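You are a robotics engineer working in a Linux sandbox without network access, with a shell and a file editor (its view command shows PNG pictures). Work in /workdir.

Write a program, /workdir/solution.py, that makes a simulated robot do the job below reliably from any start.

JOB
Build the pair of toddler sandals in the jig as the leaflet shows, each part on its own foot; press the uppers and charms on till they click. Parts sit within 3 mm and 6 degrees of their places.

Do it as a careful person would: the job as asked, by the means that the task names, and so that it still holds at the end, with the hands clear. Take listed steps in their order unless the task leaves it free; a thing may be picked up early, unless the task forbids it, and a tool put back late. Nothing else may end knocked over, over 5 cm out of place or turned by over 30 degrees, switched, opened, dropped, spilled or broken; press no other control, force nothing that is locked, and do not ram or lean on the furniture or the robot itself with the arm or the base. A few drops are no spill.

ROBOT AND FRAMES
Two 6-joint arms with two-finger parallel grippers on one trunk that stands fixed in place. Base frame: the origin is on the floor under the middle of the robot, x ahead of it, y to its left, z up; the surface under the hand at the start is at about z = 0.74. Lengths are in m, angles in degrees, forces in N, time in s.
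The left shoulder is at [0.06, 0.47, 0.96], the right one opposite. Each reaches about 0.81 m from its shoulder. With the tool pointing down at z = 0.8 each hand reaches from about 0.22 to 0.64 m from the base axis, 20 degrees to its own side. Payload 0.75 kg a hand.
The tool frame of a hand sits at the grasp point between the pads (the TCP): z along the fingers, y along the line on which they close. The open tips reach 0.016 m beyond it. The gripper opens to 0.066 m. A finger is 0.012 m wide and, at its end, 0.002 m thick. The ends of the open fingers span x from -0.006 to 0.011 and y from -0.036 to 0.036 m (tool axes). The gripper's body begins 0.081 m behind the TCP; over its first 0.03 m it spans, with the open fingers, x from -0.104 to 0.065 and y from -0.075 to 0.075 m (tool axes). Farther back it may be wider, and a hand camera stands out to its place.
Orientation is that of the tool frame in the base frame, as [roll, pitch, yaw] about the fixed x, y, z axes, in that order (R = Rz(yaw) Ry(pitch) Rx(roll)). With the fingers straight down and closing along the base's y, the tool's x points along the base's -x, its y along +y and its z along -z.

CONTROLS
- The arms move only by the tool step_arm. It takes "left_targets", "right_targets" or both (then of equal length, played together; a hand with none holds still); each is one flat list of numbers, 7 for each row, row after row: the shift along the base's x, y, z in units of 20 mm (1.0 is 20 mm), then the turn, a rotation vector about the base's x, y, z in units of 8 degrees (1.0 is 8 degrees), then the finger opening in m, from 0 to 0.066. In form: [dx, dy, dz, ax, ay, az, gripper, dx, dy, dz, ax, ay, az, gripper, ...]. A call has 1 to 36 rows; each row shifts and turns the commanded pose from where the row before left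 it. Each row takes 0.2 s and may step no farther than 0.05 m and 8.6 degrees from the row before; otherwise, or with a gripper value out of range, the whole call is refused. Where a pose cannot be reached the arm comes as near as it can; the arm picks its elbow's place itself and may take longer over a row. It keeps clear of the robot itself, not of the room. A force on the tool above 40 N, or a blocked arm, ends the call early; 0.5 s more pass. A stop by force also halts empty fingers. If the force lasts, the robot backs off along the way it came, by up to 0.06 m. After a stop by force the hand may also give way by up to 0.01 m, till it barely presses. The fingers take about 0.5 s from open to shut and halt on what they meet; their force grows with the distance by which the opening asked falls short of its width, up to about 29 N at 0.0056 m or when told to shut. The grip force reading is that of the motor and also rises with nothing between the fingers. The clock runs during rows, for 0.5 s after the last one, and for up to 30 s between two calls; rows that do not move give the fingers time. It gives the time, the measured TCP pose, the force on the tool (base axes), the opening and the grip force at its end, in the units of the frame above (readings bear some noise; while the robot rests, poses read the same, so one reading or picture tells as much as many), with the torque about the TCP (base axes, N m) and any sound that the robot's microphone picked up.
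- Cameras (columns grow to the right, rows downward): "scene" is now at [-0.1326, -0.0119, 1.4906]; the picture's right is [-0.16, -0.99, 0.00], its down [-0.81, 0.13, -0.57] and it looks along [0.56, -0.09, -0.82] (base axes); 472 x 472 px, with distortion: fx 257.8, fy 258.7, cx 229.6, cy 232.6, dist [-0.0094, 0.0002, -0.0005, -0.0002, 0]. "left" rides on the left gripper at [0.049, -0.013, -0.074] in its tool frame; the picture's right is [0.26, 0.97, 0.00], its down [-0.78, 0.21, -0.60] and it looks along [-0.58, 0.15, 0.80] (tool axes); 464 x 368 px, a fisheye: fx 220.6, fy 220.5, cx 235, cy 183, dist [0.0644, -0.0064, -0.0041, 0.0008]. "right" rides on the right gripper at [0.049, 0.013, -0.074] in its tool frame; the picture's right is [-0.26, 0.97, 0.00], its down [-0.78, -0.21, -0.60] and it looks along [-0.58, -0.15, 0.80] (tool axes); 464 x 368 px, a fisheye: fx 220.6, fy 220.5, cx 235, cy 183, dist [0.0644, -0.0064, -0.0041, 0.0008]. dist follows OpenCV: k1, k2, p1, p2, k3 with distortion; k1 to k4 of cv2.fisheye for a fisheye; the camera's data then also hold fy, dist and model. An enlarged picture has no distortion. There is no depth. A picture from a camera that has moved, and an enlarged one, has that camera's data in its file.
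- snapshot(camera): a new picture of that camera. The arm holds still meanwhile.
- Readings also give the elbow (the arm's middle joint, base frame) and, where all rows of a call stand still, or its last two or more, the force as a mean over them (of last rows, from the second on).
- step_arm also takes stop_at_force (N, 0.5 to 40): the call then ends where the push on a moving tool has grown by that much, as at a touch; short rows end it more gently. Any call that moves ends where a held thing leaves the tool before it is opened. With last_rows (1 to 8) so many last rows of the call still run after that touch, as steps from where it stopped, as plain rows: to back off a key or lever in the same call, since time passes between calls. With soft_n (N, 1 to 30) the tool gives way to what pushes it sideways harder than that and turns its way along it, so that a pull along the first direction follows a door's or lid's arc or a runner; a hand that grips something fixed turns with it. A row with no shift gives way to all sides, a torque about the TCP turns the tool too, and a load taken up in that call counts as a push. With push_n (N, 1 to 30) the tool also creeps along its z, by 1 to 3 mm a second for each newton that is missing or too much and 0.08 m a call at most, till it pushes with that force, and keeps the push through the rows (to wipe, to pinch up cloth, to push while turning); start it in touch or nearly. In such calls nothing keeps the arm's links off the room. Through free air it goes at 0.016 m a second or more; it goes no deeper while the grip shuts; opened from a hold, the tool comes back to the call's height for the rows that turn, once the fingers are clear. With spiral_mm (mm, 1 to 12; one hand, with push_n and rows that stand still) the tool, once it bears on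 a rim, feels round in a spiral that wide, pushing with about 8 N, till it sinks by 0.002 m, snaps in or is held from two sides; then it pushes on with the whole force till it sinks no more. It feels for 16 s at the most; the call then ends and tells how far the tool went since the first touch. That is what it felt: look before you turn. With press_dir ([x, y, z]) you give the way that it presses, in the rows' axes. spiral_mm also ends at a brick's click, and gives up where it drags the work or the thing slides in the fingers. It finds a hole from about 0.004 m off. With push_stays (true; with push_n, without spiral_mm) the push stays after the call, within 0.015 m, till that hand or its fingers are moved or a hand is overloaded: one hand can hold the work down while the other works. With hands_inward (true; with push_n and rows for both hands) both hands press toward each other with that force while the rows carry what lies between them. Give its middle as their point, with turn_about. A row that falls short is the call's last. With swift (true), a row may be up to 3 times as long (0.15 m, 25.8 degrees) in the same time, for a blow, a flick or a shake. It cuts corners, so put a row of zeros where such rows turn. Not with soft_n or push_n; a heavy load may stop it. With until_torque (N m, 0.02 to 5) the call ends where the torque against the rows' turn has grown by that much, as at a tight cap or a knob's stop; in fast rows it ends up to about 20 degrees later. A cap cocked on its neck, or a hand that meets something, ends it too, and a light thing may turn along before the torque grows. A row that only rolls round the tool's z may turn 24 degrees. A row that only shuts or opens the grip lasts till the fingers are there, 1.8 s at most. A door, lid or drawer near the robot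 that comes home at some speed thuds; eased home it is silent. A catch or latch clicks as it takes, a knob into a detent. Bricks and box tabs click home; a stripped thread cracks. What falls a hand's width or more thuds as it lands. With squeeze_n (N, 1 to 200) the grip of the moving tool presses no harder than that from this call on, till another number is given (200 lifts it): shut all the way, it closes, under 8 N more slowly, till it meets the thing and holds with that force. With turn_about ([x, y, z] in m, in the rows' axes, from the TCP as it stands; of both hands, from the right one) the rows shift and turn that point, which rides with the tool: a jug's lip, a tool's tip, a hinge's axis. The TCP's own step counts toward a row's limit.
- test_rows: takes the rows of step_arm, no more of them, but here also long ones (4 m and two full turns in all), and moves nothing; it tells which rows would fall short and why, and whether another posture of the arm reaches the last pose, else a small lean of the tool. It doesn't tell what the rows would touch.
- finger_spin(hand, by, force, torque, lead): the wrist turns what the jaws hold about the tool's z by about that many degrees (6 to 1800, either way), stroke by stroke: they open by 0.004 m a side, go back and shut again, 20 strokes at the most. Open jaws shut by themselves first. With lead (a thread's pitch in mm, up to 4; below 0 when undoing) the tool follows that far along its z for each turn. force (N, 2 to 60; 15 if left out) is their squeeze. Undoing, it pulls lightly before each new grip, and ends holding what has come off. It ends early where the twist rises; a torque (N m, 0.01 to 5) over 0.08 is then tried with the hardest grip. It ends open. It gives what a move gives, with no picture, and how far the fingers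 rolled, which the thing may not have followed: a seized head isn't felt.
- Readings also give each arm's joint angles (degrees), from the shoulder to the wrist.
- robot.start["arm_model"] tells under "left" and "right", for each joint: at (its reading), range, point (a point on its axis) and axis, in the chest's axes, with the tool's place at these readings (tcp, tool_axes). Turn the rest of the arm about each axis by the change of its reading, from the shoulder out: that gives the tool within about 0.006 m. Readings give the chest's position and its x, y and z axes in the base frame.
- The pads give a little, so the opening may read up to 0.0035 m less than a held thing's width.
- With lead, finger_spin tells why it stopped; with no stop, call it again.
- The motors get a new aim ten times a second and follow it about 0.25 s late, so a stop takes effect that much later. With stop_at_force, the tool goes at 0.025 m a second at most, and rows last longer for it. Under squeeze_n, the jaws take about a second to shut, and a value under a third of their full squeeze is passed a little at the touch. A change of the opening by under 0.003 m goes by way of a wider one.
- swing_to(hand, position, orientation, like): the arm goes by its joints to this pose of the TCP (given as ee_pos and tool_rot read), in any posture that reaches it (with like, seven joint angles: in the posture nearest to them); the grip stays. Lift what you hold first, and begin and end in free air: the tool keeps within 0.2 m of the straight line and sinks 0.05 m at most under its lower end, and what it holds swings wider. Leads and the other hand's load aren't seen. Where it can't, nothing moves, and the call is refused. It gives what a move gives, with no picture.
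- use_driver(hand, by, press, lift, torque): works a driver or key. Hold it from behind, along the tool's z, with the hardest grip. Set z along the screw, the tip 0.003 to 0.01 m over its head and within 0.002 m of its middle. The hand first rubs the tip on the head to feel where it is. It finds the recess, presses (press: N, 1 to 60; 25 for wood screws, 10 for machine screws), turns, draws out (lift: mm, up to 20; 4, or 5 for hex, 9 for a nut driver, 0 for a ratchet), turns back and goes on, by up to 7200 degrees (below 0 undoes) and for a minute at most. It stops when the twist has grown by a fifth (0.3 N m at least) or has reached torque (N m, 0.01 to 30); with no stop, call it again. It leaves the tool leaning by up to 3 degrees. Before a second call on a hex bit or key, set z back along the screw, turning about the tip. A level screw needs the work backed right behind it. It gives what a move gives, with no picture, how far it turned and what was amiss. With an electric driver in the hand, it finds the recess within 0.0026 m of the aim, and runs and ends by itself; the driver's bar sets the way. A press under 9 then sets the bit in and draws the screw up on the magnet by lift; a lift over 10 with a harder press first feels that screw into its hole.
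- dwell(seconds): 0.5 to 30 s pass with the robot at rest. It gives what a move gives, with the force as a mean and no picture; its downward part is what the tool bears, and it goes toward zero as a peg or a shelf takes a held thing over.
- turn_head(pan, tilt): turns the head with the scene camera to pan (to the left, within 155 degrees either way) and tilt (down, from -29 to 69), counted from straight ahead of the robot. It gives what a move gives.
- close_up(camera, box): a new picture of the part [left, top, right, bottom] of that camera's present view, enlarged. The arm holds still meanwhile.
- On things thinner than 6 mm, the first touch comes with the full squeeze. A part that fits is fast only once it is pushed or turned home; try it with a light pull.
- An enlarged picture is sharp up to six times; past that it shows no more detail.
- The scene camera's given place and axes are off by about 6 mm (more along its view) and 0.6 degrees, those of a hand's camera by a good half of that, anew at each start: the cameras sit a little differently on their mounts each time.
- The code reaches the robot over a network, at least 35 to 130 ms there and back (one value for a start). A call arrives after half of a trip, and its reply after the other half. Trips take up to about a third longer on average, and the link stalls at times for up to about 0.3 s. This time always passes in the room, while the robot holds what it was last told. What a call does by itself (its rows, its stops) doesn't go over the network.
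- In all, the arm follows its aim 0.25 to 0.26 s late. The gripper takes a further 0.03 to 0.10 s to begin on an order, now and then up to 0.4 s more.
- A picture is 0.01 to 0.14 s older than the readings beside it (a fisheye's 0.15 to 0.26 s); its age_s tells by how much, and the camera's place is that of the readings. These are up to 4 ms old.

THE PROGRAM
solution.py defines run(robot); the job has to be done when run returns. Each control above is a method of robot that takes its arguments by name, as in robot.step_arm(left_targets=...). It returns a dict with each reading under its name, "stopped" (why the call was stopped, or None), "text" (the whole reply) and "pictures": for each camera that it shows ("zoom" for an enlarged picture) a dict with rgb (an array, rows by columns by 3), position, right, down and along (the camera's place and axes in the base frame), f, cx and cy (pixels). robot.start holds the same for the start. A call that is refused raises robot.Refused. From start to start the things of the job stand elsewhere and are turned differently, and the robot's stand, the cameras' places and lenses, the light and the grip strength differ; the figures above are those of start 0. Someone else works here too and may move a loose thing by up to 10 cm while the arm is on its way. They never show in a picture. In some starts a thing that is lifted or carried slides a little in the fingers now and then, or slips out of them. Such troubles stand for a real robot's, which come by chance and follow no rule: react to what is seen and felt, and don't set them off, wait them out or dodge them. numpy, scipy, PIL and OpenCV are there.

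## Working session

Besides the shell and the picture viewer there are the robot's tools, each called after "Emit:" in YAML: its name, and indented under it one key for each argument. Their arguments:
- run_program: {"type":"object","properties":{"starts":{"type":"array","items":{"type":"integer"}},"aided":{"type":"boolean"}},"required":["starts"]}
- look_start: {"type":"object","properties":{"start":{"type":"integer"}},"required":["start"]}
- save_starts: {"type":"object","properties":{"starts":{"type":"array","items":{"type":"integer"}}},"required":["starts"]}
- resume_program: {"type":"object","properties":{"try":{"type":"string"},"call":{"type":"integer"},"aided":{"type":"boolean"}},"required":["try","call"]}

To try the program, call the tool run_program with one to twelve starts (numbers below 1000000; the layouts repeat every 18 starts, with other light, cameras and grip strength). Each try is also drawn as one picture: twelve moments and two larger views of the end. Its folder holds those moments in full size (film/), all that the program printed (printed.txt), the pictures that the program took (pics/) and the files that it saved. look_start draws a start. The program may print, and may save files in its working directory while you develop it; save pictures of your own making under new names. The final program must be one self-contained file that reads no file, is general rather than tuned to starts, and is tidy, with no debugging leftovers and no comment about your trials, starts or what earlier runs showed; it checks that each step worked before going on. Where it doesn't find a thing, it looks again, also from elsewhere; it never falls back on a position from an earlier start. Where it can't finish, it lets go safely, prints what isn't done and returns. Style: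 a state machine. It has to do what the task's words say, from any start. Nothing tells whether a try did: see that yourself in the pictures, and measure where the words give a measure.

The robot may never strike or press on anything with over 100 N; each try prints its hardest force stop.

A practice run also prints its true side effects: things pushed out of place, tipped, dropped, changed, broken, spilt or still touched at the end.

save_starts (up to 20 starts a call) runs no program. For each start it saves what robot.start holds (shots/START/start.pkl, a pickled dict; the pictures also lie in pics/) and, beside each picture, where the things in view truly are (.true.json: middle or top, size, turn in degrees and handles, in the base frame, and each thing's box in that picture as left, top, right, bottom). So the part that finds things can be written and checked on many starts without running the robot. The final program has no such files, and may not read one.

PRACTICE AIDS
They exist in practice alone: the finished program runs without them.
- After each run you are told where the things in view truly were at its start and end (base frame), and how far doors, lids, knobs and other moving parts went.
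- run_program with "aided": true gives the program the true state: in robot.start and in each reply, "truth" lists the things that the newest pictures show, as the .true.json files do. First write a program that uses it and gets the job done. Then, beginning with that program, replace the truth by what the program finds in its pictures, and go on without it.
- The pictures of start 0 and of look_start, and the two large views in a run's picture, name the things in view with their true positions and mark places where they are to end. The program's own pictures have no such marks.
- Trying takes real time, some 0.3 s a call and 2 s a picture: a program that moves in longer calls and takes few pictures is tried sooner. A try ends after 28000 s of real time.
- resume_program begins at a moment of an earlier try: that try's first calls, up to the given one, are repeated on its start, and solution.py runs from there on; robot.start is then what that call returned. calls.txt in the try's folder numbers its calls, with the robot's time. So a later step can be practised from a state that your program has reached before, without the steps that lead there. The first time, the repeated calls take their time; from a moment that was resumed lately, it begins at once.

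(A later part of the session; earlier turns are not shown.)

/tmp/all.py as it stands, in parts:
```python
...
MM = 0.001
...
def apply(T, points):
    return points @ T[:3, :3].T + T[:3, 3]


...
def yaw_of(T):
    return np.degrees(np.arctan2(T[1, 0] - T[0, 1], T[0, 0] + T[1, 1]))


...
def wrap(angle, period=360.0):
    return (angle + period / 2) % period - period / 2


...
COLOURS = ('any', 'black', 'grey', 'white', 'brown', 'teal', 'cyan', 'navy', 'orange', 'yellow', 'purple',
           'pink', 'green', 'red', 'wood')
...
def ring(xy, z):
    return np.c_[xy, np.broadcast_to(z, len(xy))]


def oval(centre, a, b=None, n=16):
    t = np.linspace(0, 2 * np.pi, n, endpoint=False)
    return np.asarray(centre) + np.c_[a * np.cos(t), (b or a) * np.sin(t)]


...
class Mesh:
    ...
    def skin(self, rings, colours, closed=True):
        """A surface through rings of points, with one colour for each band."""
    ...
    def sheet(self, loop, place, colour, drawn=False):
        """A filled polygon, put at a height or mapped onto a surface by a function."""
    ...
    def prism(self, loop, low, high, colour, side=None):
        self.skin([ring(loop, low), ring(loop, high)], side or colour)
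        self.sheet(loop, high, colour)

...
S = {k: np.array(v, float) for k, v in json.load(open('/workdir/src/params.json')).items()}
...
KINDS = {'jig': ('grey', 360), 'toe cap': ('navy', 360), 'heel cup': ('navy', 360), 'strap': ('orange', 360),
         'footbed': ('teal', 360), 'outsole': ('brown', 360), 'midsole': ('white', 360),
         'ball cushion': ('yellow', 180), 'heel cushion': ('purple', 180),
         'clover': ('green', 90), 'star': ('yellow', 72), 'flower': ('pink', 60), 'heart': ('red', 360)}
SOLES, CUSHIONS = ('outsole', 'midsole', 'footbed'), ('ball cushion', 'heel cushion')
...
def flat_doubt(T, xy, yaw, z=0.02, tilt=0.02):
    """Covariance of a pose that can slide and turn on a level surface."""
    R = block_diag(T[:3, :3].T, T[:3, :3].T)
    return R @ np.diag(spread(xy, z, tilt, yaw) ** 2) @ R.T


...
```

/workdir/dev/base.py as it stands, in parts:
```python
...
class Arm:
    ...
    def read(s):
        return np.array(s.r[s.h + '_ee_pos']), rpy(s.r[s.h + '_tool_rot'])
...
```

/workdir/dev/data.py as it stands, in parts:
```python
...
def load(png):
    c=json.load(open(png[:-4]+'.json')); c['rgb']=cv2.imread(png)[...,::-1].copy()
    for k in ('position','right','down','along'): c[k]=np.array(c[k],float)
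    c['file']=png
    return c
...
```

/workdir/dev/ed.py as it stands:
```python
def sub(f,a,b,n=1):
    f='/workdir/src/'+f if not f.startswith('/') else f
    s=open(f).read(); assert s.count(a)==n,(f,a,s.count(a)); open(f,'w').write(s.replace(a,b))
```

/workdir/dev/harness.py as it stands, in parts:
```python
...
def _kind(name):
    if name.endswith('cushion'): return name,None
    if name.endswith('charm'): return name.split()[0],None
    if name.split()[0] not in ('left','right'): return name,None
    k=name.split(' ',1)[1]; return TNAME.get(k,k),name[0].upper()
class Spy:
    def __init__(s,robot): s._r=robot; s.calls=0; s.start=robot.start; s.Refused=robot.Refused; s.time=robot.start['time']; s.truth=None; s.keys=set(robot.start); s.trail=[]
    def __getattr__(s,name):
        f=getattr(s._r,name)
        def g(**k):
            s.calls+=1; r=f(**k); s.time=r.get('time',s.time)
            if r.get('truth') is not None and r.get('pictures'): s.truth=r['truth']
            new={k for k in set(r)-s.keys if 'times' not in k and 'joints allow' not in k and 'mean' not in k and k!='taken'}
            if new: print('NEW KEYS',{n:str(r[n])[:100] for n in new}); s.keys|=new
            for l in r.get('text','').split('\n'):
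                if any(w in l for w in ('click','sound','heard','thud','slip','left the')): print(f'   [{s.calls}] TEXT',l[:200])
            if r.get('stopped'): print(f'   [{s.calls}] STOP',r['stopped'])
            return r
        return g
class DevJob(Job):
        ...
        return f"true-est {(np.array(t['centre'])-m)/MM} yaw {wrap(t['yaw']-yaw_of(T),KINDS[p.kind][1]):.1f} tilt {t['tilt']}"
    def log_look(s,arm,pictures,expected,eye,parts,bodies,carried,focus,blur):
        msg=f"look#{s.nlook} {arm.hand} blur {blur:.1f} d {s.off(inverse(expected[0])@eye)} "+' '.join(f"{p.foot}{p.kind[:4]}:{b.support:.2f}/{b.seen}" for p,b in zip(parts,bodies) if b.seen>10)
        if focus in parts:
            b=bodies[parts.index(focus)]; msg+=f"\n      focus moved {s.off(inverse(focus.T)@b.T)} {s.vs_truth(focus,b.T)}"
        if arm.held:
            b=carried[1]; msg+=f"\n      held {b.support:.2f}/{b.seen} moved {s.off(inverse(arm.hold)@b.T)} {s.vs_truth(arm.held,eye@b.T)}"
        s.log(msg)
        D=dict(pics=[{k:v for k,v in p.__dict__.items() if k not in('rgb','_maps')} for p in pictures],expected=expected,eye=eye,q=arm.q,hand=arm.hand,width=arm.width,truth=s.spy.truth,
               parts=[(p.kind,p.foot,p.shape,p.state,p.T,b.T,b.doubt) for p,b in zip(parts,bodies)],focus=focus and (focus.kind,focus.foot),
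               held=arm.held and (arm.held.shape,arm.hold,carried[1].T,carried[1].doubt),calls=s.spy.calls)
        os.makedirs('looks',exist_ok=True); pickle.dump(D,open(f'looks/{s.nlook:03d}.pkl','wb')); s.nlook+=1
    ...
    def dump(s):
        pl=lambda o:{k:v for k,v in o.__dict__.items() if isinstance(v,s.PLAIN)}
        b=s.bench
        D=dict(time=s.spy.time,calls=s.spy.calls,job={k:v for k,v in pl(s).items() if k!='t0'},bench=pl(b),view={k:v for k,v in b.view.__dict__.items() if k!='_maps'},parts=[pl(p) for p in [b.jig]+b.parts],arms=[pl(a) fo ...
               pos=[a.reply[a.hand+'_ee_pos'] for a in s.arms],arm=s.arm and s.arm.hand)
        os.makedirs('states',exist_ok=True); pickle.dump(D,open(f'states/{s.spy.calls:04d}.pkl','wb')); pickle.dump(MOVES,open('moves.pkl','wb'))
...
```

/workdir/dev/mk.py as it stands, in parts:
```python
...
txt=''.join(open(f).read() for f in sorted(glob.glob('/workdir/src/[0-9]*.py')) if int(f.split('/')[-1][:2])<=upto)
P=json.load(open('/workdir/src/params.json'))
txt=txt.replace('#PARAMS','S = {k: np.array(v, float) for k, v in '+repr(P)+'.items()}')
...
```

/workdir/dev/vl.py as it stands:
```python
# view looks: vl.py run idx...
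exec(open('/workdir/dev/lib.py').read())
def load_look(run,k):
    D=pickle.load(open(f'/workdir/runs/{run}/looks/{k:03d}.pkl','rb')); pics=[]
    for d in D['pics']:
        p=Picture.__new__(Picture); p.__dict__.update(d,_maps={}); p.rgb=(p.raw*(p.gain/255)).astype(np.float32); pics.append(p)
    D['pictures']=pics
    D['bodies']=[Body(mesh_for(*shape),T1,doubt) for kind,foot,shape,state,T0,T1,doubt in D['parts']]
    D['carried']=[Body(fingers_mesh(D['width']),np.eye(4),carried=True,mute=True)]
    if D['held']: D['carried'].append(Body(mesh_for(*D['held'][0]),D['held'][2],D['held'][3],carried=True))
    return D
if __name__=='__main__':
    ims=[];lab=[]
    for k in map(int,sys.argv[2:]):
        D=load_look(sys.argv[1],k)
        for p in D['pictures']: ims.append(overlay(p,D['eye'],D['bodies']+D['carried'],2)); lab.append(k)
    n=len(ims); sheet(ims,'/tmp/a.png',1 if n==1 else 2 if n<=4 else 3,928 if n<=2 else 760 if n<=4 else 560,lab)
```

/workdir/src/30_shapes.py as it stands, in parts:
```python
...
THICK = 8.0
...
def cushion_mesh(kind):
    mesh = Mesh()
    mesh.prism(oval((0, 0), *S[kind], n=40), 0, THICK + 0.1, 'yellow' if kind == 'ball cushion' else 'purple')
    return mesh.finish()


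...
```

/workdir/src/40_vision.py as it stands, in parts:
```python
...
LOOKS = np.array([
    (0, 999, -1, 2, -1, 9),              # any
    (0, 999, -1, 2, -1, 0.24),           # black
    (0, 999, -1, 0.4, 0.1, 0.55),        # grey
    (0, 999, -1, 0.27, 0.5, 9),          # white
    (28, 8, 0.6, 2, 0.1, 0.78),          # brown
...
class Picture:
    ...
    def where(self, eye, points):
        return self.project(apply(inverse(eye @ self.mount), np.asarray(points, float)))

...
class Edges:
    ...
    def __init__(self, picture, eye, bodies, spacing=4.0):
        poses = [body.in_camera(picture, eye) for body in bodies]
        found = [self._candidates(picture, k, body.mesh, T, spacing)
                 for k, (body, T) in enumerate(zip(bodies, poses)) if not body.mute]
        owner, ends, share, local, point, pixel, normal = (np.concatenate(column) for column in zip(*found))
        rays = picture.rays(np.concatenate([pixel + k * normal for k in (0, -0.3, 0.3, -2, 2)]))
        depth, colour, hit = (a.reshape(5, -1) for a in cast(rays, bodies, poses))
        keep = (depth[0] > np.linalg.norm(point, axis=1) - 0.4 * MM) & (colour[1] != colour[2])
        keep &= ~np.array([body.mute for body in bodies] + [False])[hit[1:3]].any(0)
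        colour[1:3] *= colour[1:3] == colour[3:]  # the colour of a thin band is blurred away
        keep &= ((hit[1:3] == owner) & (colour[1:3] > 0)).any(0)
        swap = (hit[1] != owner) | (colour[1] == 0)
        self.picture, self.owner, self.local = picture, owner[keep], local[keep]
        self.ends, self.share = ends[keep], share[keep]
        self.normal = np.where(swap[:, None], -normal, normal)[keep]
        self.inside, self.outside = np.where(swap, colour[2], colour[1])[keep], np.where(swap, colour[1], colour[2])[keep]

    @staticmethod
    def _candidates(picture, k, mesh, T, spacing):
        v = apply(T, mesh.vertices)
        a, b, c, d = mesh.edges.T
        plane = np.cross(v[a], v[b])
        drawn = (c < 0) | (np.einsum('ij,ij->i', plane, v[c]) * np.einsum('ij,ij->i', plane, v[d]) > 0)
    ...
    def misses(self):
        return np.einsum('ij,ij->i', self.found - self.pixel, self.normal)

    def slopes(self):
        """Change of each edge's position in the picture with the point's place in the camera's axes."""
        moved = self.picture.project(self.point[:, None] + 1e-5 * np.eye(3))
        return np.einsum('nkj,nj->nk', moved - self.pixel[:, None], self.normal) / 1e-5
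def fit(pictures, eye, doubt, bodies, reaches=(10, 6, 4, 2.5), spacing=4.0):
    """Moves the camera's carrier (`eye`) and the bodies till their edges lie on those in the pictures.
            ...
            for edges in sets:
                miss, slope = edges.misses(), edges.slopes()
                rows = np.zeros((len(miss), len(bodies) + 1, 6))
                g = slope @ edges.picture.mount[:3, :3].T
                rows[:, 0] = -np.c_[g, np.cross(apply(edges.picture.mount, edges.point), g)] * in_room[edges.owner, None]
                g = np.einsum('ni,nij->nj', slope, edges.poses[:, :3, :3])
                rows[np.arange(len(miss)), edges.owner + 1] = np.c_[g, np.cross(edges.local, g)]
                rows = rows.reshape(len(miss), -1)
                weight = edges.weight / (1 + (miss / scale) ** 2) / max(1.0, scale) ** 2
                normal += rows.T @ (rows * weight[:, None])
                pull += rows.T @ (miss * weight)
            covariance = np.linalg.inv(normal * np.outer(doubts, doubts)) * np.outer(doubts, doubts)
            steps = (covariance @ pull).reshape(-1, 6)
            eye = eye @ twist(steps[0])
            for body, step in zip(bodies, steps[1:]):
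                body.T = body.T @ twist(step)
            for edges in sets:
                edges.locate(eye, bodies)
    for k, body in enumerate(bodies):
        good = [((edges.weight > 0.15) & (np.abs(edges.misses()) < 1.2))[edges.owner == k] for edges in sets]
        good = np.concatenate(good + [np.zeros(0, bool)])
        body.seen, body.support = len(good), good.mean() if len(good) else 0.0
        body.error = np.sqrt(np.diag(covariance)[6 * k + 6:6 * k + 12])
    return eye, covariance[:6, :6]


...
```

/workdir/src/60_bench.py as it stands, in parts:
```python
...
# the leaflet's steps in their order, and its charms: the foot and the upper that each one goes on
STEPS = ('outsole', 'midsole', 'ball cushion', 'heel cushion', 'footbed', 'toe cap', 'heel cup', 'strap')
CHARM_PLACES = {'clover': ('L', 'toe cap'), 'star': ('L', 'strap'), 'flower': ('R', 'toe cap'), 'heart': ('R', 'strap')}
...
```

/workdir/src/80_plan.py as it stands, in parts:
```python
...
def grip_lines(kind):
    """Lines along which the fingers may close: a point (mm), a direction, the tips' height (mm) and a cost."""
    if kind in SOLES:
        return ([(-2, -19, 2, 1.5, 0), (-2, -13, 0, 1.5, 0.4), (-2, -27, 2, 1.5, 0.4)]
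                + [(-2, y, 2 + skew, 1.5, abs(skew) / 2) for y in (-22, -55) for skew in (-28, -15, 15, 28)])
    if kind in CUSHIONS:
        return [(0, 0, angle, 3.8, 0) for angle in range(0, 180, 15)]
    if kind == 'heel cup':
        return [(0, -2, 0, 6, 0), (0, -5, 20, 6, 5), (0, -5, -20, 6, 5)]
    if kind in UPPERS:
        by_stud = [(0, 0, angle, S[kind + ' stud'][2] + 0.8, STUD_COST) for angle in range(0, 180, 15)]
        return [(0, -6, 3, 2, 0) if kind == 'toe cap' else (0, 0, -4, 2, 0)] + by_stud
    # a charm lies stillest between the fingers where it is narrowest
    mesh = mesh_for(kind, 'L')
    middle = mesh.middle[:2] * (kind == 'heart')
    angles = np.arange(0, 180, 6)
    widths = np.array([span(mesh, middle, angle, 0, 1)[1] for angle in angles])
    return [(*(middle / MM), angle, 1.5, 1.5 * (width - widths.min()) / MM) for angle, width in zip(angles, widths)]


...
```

View /tmp/a.png

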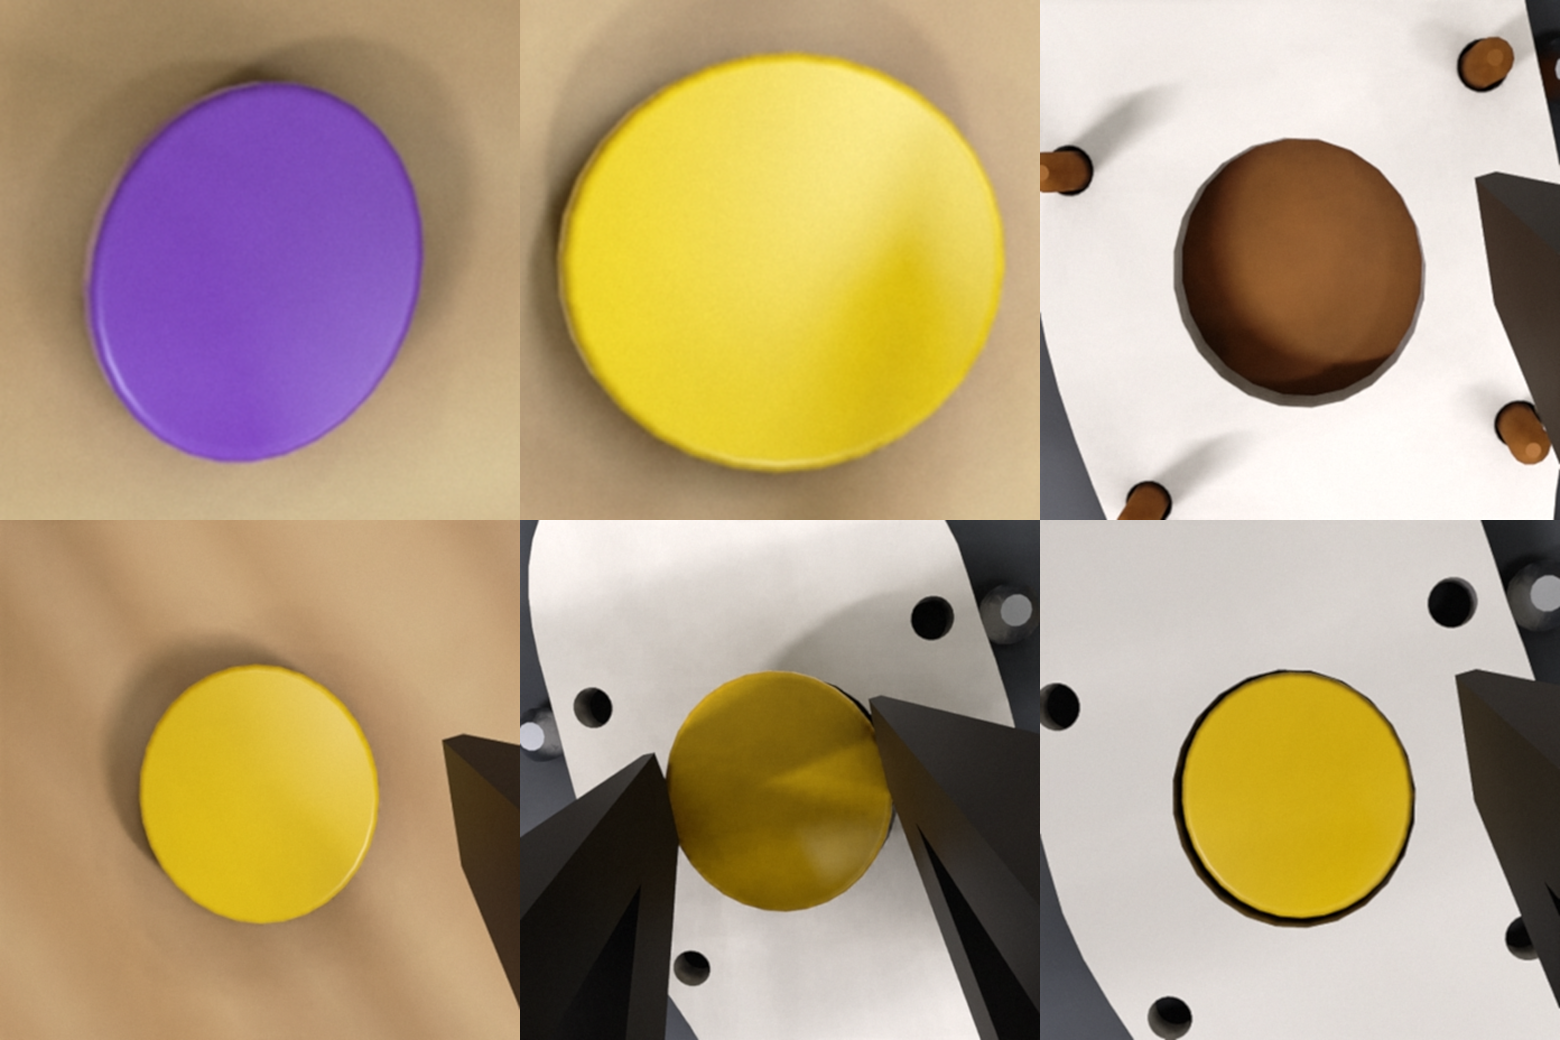

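```bash
cd /workdir; python3 - <<'E'
exec(open('/workdir/dev/ed.py').read())
import json
P=json.load(open('/workdir/src/params.json')); P['ball cushion']=[13.7,14.7]; P['heel cushion']=[10.8,12.8]; json.dump(P,open('/workdir/src/params.json','w'))
sub('30_shapes.py',"""    mesh.prism(oval((0, 0), *S[kind], n=40), 0, THICK + 0.1, 'yellow' if kind == 'ball cushion' else 'purple')
""","""    colour = 'yellow' if kind == 'ball cushion' else 'purple'
    profile = [(0.7, 0), (0, 0.7), (0, THICK - 0.7), (0.7, THICK + 0.1)]
    mesh.skin([ring(oval((0, 0), *(S[kind] - inset), n=40), z) for inset, z in profile], colour)
    mesh.sheet(oval((0, 0), *(S[kind] - 0.7), n=40), THICK + 0.1, colour)
""")
f='40_vision.py'
sub(f,"""        swap = (hit[1] != owner) | (colour[1] == 0)
""","""        rank = np.where((hit == owner) & (colour > 0), LOOKS[colour, 4], -9)
        swap = rank[2] > rank[1]
""")
sub(f,"""        self.inside, self.outside = np.where(swap, colour[2], colour[1])[keep], np.where(swap, colour[1], colour[2])[keep]
""","""        self.inside, self.outside = np.where(swap, colour[2], colour[1])[keep], np.where(swap, colour[1], colour[2])[keep]
        # glare, blur and errors in size swell each colour of a body by a common amount
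        patches, self.patch = np.unique(self.owner * len(COLOURS) + self.inside, return_inverse=True)
        self.swell = np.zeros(len(patches))
        self.per_mm = picture.focal[0] * MM / np.linalg.norm(point[keep], axis=1)
        self.swell_firmness = 1 / (0.4 ** 2 + (0.15 * np.bincount(self.patch, self.per_mm) / np.bincount(self.patch)) ** 2)
""")
sub(f,"""        return np.einsum('ij,ij->i', self.found - self.pixel, self.normal)
""","""        return np.einsum('ij,ij->i', self.found - self.pixel, self.normal)

    def in_place(self):
        return (self.weight > 0.15) & (np.abs(self.misses() - self.swell[self.patch]) < np.maximum(1.2, 0.3 * self.per_mm))
""")
sub(f,"""                weight = edges.weight / (1 + (miss / scale) ** 2) / max(1.0, scale) ** 2
                normal += rows.T @ (rows * weight[:, None])
                pull += rows.T @ (miss * weight)
""","""                patches = np.eye(len(edges.swell))[edges.patch]
                for _ in range(2):
                    weight = edges.weight / (1 + ((miss - edges.swell[edges.patch]) / scale) ** 2) / max(1.0, scale) ** 2
                    total = weight @ patches + edges.swell_firmness
                    edges.swell = (weight * miss) @ patches / total
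                shared = patches.T @ (rows * weight[:, None])
                normal += rows.T @ (rows * weight[:, None]) - shared.T @ (shared / total[:, None])
                pull += rows.T @ (miss * weight) - shared.T @ edges.swell
""")
sub(f,"good = [((edges.weight > 0.15) & (np.abs(edges.misses()) < 1.2))[edges.owner == k] for edges in sets]","good = [edges.in_place()[edges.owner == k] for edges in sets]")
E
cat > dev/t_look.py <<'E'
exec(open('/workdir/dev/vl.py').read().split("if __name__")[0])
exec(open('/workdir/dev/harness.py').read().split('class Spy')[0])
def true_for(D,kind,foot,m):
    tr=D['truth']; tr=tr.get('things',tr) if isinstance(tr,dict) else tr
    c=[t for t in tr if _kind(t['name'])[0]==kind and _kind(t['name'])[1] in (None,foot)]
    return min(c,key=lambda t:np.linalg.norm(np.array(t['centre'])-m)) if c else None
def refit(D,reaches=(7,4,2.5)):
    eye,cov=fit(D['pictures'],D['eye'],D['expected'][2],D['bodies']+D['carried'],reaches); return eye
if __name__=='__main__':
  for run in sys.argv[1:]:
    for f in sorted(glob.glob(f'/workdir/runs/{run}/looks/*.pkl')):
        k=int(f[-7:-4]); D=load_look(run,k); B=None
        if D['held']: B=D['carried'][1]; kind,foot=D['held'][0]; T0=D['eye']@B.T
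        elif D['focus']:
            i=[p[:2] for p in D['parts']].index(D['focus']); B=D['bodies'][i]; kind,foot=D['focus']; T0=B.T
            if D['parts'][i][3]!='placed' and kind not in CUSHIONS: continue
        else: continue
        if kind in CUSHIONS and not D['held']: B.doubt=flat_doubt(B.T,3,30)
        t0=time.time(); eye=refit(D); T=eye@B.T if D['held'] else B.T
        t=true_for(D,kind,foot,apply(T,B.mesh.middle))
        if t is None: continue
        e=lambda T:(np.r_[(np.array(t['centre'])-apply(T,B.mesh.middle))/MM,wrap(t['yaw']-yaw_of(T),KINDS[kind][1])])
        print(run,k,D['hand'][0],kind,'held' if D['held'] else '    ',e(T0),'->',e(T),round(B.support,2),'eye',(eye-D['eye'])[:3,3]/MM,round(time.time()-t0,1))
E
python3 dev/t_look.py 013_start0 013_start2 013_start9
```

```text
013_start0 6 l outsole held [-8.8   3.57  1.7  -0.1 ] -> [-9.62  3.52  1.54  0.09] 0.92 eye [ 0.76  0.08 -0.26] 0.3
013_start0 10 r outsole held [-10.23   4.03   0.11   0.25] -> [-10.26   4.03   0.33   0.23] 0.94 eye [ 0.07  0.03 -0.27] 0.4
013_start0 11 r outsole held [-10.48   3.53   0.62  -0.4 ] -> [-10.49   3.6    0.41  -0.39] 0.93 eye [ 0.03 -0.05 -0.05] 0.4
013_start0 12 r outsole      [-10.35   4.14   0.16  -0.21] -> [-10.34   4.23   0.48  -0.19] 0.93 eye [-0.02 -0.04 -0.26] 0.3
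013_start0 15 r outsole held [-10.26   4.63  -0.07  -0.36] -> [-10.2    4.71  -0.4   -0.37] 0.97 eye [-0.09 -0.07 -0.04] 0.4
013_start0 16 r outsole held [-10.5    3.95   0.35  -0.  ] -> [-10.45   3.89   0.1    0.01] 0.96 eye [-0.03  0.06 -0.11] 0.5
013_start0 17 r outsole      [-9.86  4.2   0.16  0.11] -> [-9.82  4.2   0.28  0.12] 0.98 eye [-0.04 -0.04  0.13] 0.4
013_start0 20 r midsole held [-9.72  3.18 -0.73 -0.35] -> [-9.76  2.93 -0.42 -0.39] 0.83 eye [ 0.06  0.27 -0.24] 0.5
013_start0 21 r midsole held [-9.74  2.92 -0.47 -0.18] -> [-9.73  2.92 -0.27 -0.19] 0.85 eye [ 0.    0.02 -0.15] 0.5
013_start0 22 r midsole      [-10.02   3.42  -1.08  -0.03] -> [-10.09   3.43  -0.77  -0.06] 0.98 eye [-0.02  0.03  0.04] 0.5
013_start0 25 l midsole held [-8.88  4.88 -0.89 -0.08] -> [-9.01  4.96 -0.52  0.06] 0.92 eye [ 0.19 -0.18 -0.29] 0.3
013_start0 29 r midsole held [-10.71   3.47  -0.83  -0.47] -> [-10.84   3.66  -0.79  -0.52] 0.84 eye [ 0.16 -0.23  0.04] 0.6
013_start0 30 r midsole held [-10.25   3.77  -1.42  -0.2 ] -> [-10.29   3.82  -1.27  -0.21] 0.88 eye [ 0.07 -0.07 -0.07] 0.8
013_start0 31 r midsole      [-10.74   3.87  -1.19  -0.11] -> [-10.79   3.89  -0.8   -0.03] 0.96 eye [ 0.01 -0.03  0.05] 0.6
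013_start2 6 l outsole held [ 0.09 -2.01  0.15 -0.62] -> [-0.24 -1.75  0.06 -0.56] 0.86 eye [ 0.22 -0.25 -0.15] 0.4
013_start2 10 r outsole held [-2.08 -1.39  0.22 -0.14] -> [-1.99 -1.14  0.06 -0.15] 0.93 eye [-0.1  -0.25 -0.29] 0.4
013_start2 11 r outsole held [-2.13 -1.05 -0.09 -0.7 ] -> [-2.03 -0.9  -0.32 -0.67] 0.88 eye [ 0.01 -0.13 -0.16] 0.4
013_start2 12 r outsole      [-2.15 -0.97  0.27 -0.63] -> [-1.95 -0.88  0.33 -0.56] 0.9 eye [-0.03 -0.24 -0.26] 0.3
013_start2 15 r outsole held [  20.87 -388.72  -74.58  -85.4 ] -> [  20.8  -388.74  -74.66  -85.41] 0.0 eye [0.07 0.01 0.09] 0.5
013_start2 16 r outsole held [  20.09 -387.91  -23.11  -85.65] -> [  20.01 -387.97  -23.02  -85.67] 0.0 eye [ 0.08  0.05 -0.08] 0.5
013_start2 17 r outsole      [  22.44 -387.43  -10.18  -85.63] -> [  22.44 -387.43  -10.18  -85.63] 0.0 eye [-0.15 -0.06  0.04] 0.4
013_start2 20 r midsole held [-1.75 -1.54 -1.31 -0.09] -> [-1.81 -1.68 -1.1  -0.1 ] 0.91 eye [ 0.02  0.17 -0.12] 0.5
013_start2 21 r midsole held [-1.68 -1.23 -0.93 -0.67] -> [-1.69 -1.25 -0.85 -0.68] 0.88 eye [-0.01  0.05  0.01] 0.5
013_start2 22 r midsole      [-1.72 -1.43 -1.48 -0.64] -> [-1.84 -1.38 -1.07 -0.64] 0.99 eye [-0.02  0.02  0.03] 0.4
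013_start2 25 l midsole held [-0.33 -1.11 -0.15 -0.85] -> [-0.29 -1.17 -0.28 -0.86] 0.75 eye [-0.03  0.08  0.19] 0.7
013_start2 29 r midsole held [ 0.77 -1.23  0.38 -0.52] -> [-3.18 -1.05 -1.33 -1.05] 0.78 eye [ 0.01 -0.17  0.  ] 0.7
013_start2 30 r midsole held [-3.26 -0.94 -1.29 -0.26] -> [-3.17 -0.84 -1.11 -0.2 ] 0.9 eye [ 0.   -0.14 -0.02] 0.7
013_start2 31 r midsole      [-3.85 -0.5  -2.2  -1.29] -> [-3.87 -0.54 -1.21 -1.24] 1.0 eye [-0.05 -0.08 -0.07] 0.6
013_start2 32 r ball cushion      [-3.68  0.82 -0.05 27.84] -> [-3.4   0.74 -0.05  8.95] 0.92 eye [-0.01 -0.22  0.87] 0.5
013_start2 33 r ball cushion      [-3.68  1.32 -0.05 16.71] -> [-3.48  1.06 -0.05  5.59] 0.99 eye [-0.02 -0.08  0.46] 0.4
013_start2 34 r ball cushion held [-223.88  -30.47  -88.28   63.67] -> [-223.92  -30.58  -88.2    63.65] 0.0 eye [ 0.04  0.14 -0.08] 1.1
013_start2 35 r ball cushion held [-225.22  -30.    -33.55   63.31] -> [-225.28  -30.15  -33.75   63.32] 0.0 eye [0.05 0.16 0.19] 1.2
013_start2 36 r ball cushion      [-223.81  -28.24  -19.92   63.43] -> [-223.81  -28.24  -19.92   63.43] 0.0 eye [0.06 0.07 0.12] 0.9
013_start2 37 r ball cushion      [-2.63  1.39 -0.05 16.44] -> [-2.21  0.92 -0.05  8.85] 0.89 eye [-0.06  0.16  0.64] 0.5
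013_start2 38 r ball cushion      [-2.38  1.1  -0.05  1.71] -> [-2.32  0.75 -0.05 -0.04] 0.86 eye [0.16 0.23 0.95] 0.5
013_start2 39 r ball cushion held [-3.5  -0.77 -3.51  0.55] -> [-3.02 -1.02 -2.45  0.49] 0.39 eye [-0.02  0.05  0.22] 1.1
013_start2 40 r ball cushion held [-3.11 -0.38 -4.47  0.52] -> [-2.96 -0.4  -2.68  0.2 ] 0.32 eye [ 0.23 -0.25  0.04] 1.2
013_start2 41 r ball cushion      [-3.06 -0.88 -8.73 -2.71] -> [-3.28 -0.8  -8.73  4.87] 0.19 eye [ 0.16 -0.04  0.14] 1.0
013_start9 6 l outsole held [ 3.2  -0.79 -0.71 -0.19] -> [ 3.06 -0.65 -0.22 -0.19] 0.92 eye [ 0.12 -0.16 -0.68] 0.5
013_start9 7 l outsole held [ 3.03 -0.94  0.48  0.52] -> [ 3.06 -0.79  0.68  0.53] 0.96 eye [-0.08 -0.13 -0.46] 0.4
013_start9 8 l outsole      [ 3.68 -0.13 -0.06  0.07] -> [ 3.75 -0.08  0.4   0.07] 0.96 eye [-0.06 -0.03 -0.27] 0.4
013_start9 11 r outsole held [ 5.11 -0.77  0.16  0.55] -> [ 4.99 -0.72 -0.19  0.53] 0.95 eye [ 0.1  -0.05 -0.02] 0.5
013_start9 12 r outsole held [ 3.95 -0.18 -0.68 -0.01] -> [ 3.82 -0.17 -0.84 -0.1 ] 0.92 eye [ 0.21 -0.01 -0.08] 0.6
013_start9 13 r outsole      [ 3.74  0.38 -0.4   0.07] -> [ 3.73  0.34 -0.33  0.07] 0.98 eye [-0.02 -0.06  0.18] 0.4
013_start9 16 r midsole held [ 3.8  -0.11 -0.97 -0.03] -> [ 3.99 -0.11 -0.94 -0.  ] 0.97 eye [-0.14  0.03  0.11] 0.3
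013_start9 20 l midsole held [ 3.9  -0.91 -1.    0.72] -> [ 3.94 -0.83 -0.94  0.68] 0.79 eye [-0.06 -0.07 -0.01] 0.6
013_start9 21 l midsole held [ 3.28 -1.04 -1.13  0.19] -> [ 3.23 -0.95 -1.08  0.15] 0.95 eye [ 0.03 -0.07  0.05] 0.7
013_start9 22 l midsole      [ 3.39 -0.26 -1.44  0.39] -> [ 3.42 -0.1  -0.87  0.34] 0.98 eye [-0.08 -0.09 -0.02] 0.5
013_start9 25 l midsole held [ 4.22 -1.14 -1.52 -0.3 ] -> [ 4.12 -0.93 -1.3  -0.29] 0.86 eye [ 0.02 -0.21 -0.01] 1.0
013_start9 26 l midsole held [ 4.05 -0.89 -1.23 -0.1 ] -> [ 3.95 -0.7  -0.97 -0.08] 0.77 eye [-0.03 -0.14 -0.01] 0.8
013_start9 27 l midsole      [ 4.04  0.3  -1.96  0.2 ] -> [ 3.94  0.28 -1.19  0.34] 0.99 eye [-0.05 -0.1  -0.03] 0.7
```

```bash
cd /workdir; python3 - <<'E'
exec(open('/workdir/dev/ed.py').read())
f='80_plan.py'
sub(f,"""        return ([(-2, -19, 2, 1.5, 0), (-2, -13, 0, 1.5, 0.4), (-2, -27, 2, 1.5, 0.4)]
                + [(-2, y, 2 + skew, 1.5, abs(skew) / 2) for y in (-22, -55) for skew in (-28, -15, 15, 28)])
""","""        return [(-2, -19, 2, 1.5, 0), (-2, -13, 0, 1.5, 0.4), (-2, -27, 2, 1.5, 0.4), (-2, -37, 2, 1.5, 2), (-2, -58, 0, 1.5, 4)]
""")
sub(f,"[(0, -2, 0, 6, 0), (0, -5, 20, 6, 5), (0, -5, -20, 6, 5)]","[(0, -2, 0, 6, 0)]")
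E
python3 dev/t_plan.py q $(seq 0 17)
```

```text
start 0 jig [ 0.46 -0.11] -90
   Louts:l3 Routs:r0 Lmids:r1 Rmids:lr1 Lbc:r0 Rbc:r0 Lhc:r0 Rhc:lr0 Lfoot:l2 Rfoot:r0 Ltc:r2* Rtc:lr1 Lhc:r0 Rhc:r1 Rstra:r0 Lclov:r0 Lstar:r0 Rflow:lr2 Rhear:r0 11
start 1 jig [ 0.51 -0.  ] -90
  NONE 1 left footbed [0.71 0.41] -159 src[0, 0, 0] dst[40, 40, 40]
   Louts:l0 Routs:r1 Lmids:rl3 Rmids:lr3 Lbc:r2 Rbc:lr1 Lhc:l0 Rhc:r0 Lfoot:NONE Rfoot:r0 Ltc:r4* Rtc:lr1 Lhc:rl0 Rhc:lr0 Lstra:l2 Rstra:r0 Lclov:r5 Lstar:l0 Rflow:lr1 Rhear:r3 14
start 2 jig [ 0.51 -0.16] -89
   Louts:r4 Routs:r0 Lmids:r1 Rmids:lr1 Lbc:r0 Rbc:r0 Lhc:r0 Rhc:r0 Lfoot:lr0 Rfoot:r1 Ltc:r1 Rtc:r2* Lhc:r0 Rhc:r0 Lstra:r2 Rstra:r0 Lclov:r0 Lstar:l4 Rflow:lr0 Rhear:r3 10
start 3 jig [ 0.5  -0.06] -90
   Louts:l2 Routs:r0 Lmids:r1 Rmids:lr3 Lbc:l2 Rbc:r0 Lhc:r0 Rhc:r0 Lfoot:l1 Rfoot:r0 Ltc:r2 Rtc:lr1 Lhc:r0 Rhc:lr0 Lstra:l1 Rstra:r0 Lclov:r2 Lstar:r0 Rflow:lr0 Rhear:r0 11
start 4 jig [ 0.47 -0.12] -90
   Louts:lr1 Routs:r0 Lmids:r1 Rmids:lr0 Lbc:r0 Rbc:r0 Lhc:r1 Rhc:r0 Lfoot:l4 Rfoot:r0 Ltc:r1 Rtc:lr1 Lhc:r0 Rhc:lr0 Lstra:l3 Rstra:r0 Lclov:r0 Lstar:r0 Rhear:r0 10
start 5 jig [ 0.5  -0.22] -90
   Louts:r1 Routs:r2 Lmids:r0 Rmids:lr2 Lbc:r0 Rbc:r0 Lhc:r0 Rhc:r0 Lfoot:lr0 Rfoot:r1 Ltc:r1 Rtc:lr1 Lhc:r0 Rhc:r0 Lstra:r2* Lclov:r0 Lstar:r0 Rflow:r0 Rhear:r2 10
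start 6 jig [ 0.56 -0.01] -90
  NONE 6 left footbed [0.74 0.35] 146 src[0, 0, 0] dst[26, 25, 25]
   Louts:l2 Routs:rr1 Lmids:rrl3 Rmids:lr4 Lbc:l3 Rbc:r2 Lhc:r1 Rhc:r0 Lfoot:NONE Rfoot:r0 Ltc:rl2* Rtc:lr1 Lhc:rl0 Rhc:lr0 Lstra:l2* Rstra:r3* Lclov:rl2 Lstar:l0 Rflow:lr1 Rhear:rr0 16
start 7 jig [ 0.5  -0.17] -90
   Louts:r3 Routs:r0 Lmids:r2 Rmids:lr0 Lbc:r0 Rbc:r0 Lhc:r0 Rhc:r0 Lfoot:lr0 Rfoot:r0 Ltc:r1 Rtc:lr1 Lhc:r0 Rhc:r0 Lstra:lr0 Rstra:r0 Lclov:r0 Lstar:r0 Rflow:lr0 Rhear:lr2 13
start 8 jig [ 0.55 -0.01] -90
   Louts:l1 Routs:r1 Lmids:rl1 Rmids:lr5 Lbc:l2 Rbc:r1 Lhc:l0 Rhc:r0 Lfoot:l1 Rfoot:r0 Ltc:rl2 Rtc:lr2 Lhc:rl0 Rhc:lr0 Lstra:l0 Rstra:rr1 Lclov:rl2 Lstar:l0 Rflow:lr1 Rhear:r1 14
start 9 jig [0.5  0.04] -90
   Louts:l0 Routs:r1 Lmids:rl1 Rmids:l3 Lbc:rl0 Rbc:r1 Lhc:r1 Rhc:r0 Lfoot:l0 Rfoot:r0 Ltc:rl1 Rtc:l2* Lhc:l1 Rhc:l1 Lstra:l0 Rstra:r1 Lclov:l2 Lstar:l0 Rflow:l1 Rhear:lr1 12
start 10 jig [ 0.5  -0.16] -90
  NONE 10 right outsole [ 0.68 -0.59] 158 src[0, 0, 0] dst[61, 53, 40]
   Louts:r3 Routs:NONE Lmids:r0 Rmids:lr0 Lbc:r0 Rbc:r0 Lhc:l1 Rhc:r0 Lfoot:lr0 Rfoot:r0 Ltc:r1 Rtc:lr1 Lhc:r1 Rhc:r0 Lstra:l4* Rstra:r1 Lclov:r0 Lstar:l3 Rflow:lr0 Rhear:lr2 12
start 11 jig [ 0.56 -0.01] -90
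  NONE 11 left footbed [0.72 0.42] -155 src[0, 0, 0] dst[26, 26, 26]
   Louts:l1 Routs:r1 Lmids:rl1 Rmids:lr1 Lbc:l2 Rbc:r2 Lhc:l0 Rhc:r0 Lfoot:NONE Rfoot:r0 Ltc:rl2* Rtc:lr1 Lhc:rl0 Rhc:lr0 Lstra:l0 Rstra:r0 Lclov:rl2 Lstar:l0 Rflow:r1 Rhear:r1 15
start 12 jig [ 0.56 -0.01] -90
   Louts:l2 Routs:r0 Lmids:rl2 Rmids:lr0 Lbc:rl2 Rbc:r2 Lhc:r1 Rhc:l1 Lfoot:l1 Rfoot:r0 Ltc:rl2* Rtc:lr2 Lhc:rl0 Rhc:lr0 Lstra:l4* Rstra:rr0 Lclov:rl2 Lstar:l0 Rflow:lr1 Rhear:lr0 16
start 13 jig [ 0.51 -0.16] -90
   Louts:r3 Routs:r0 Lmids:r1 Rmids:lr1 Lbc:r0 Rbc:r0 Lhc:r2 Rhc:r0 Lfoot:lr0 Rfoot:r0 Ltc:r1 Rtc:lr1 Lhc:r1 Rhc:r0 Lstra:r3* Rstra:r0 Lclov:r0 Lstar:l5 Rflow:lr6 Rhear:r0 11
start 14 jig [ 0.51 -0.16] -90
   Louts:r1 Routs:rr2 Lmids:r1 Rmids:lr0 Lbc:r0 Rbc:r0 Lhc:r0 Rhc:r0 Lfoot:lr1 Rfoot:r0 Ltc:r2* Rtc:lr1 Lhc:r1 Rhc:r0 Lstra:lr0 Rstra:r0 Lclov:r0 Lstar:lr0 Rflow:lr0 Rhear:r0 13
start 15 jig [ 0.5  -0.17] -90
   Louts:rr1 Routs:r0 Lmids:r1 Rmids:lr0 Lbc:r0 Rbc:r0 Lhc:l2 Rhc:r0 Lfoot:lr0 Rfoot:r0 Ltc:r2 Rtc:lr1 Lhc:r0 Rhc:r0 Lstra:r2* Rstra:r0 Lclov:r0 Lstar:lr0 Rflow:lr0 Rhear:r0 11
start 16 jig [ 0.46 -0.15] -90
   Louts:r4 Routs:r0 Lmids:r1 Rmids:lr0 Lbc:r0 Rbc:lr1 Lhc:r0 Rhc:r2 Lfoot:lr1 Rfoot:r0 Ltc:r1 Rtc:lr1 Lhc:r0 Rhc:r2 Lstra:r1 Rstra:r1 Lclov:r0 Lstar:r1 Rflow:r1 Rhear:r0 11
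start 17 jig [ 0.55 -0.01] -90
   Louts:l1 Routs:r0 Lmids:rl1 Rmids:lr3 Lbc:l2 Rbc:r1 Lhc:r0 Rhc:r1 Lfoot:l0 Rfoot:r0 Ltc:rl2* Rtc:lr2 Lhc:rl0 Rhc:lr0 Lstra:l0 Rstra:r0 Lclov:l2 Lstar:l0 Rflow:lr1 Rhear:lr0 16
```

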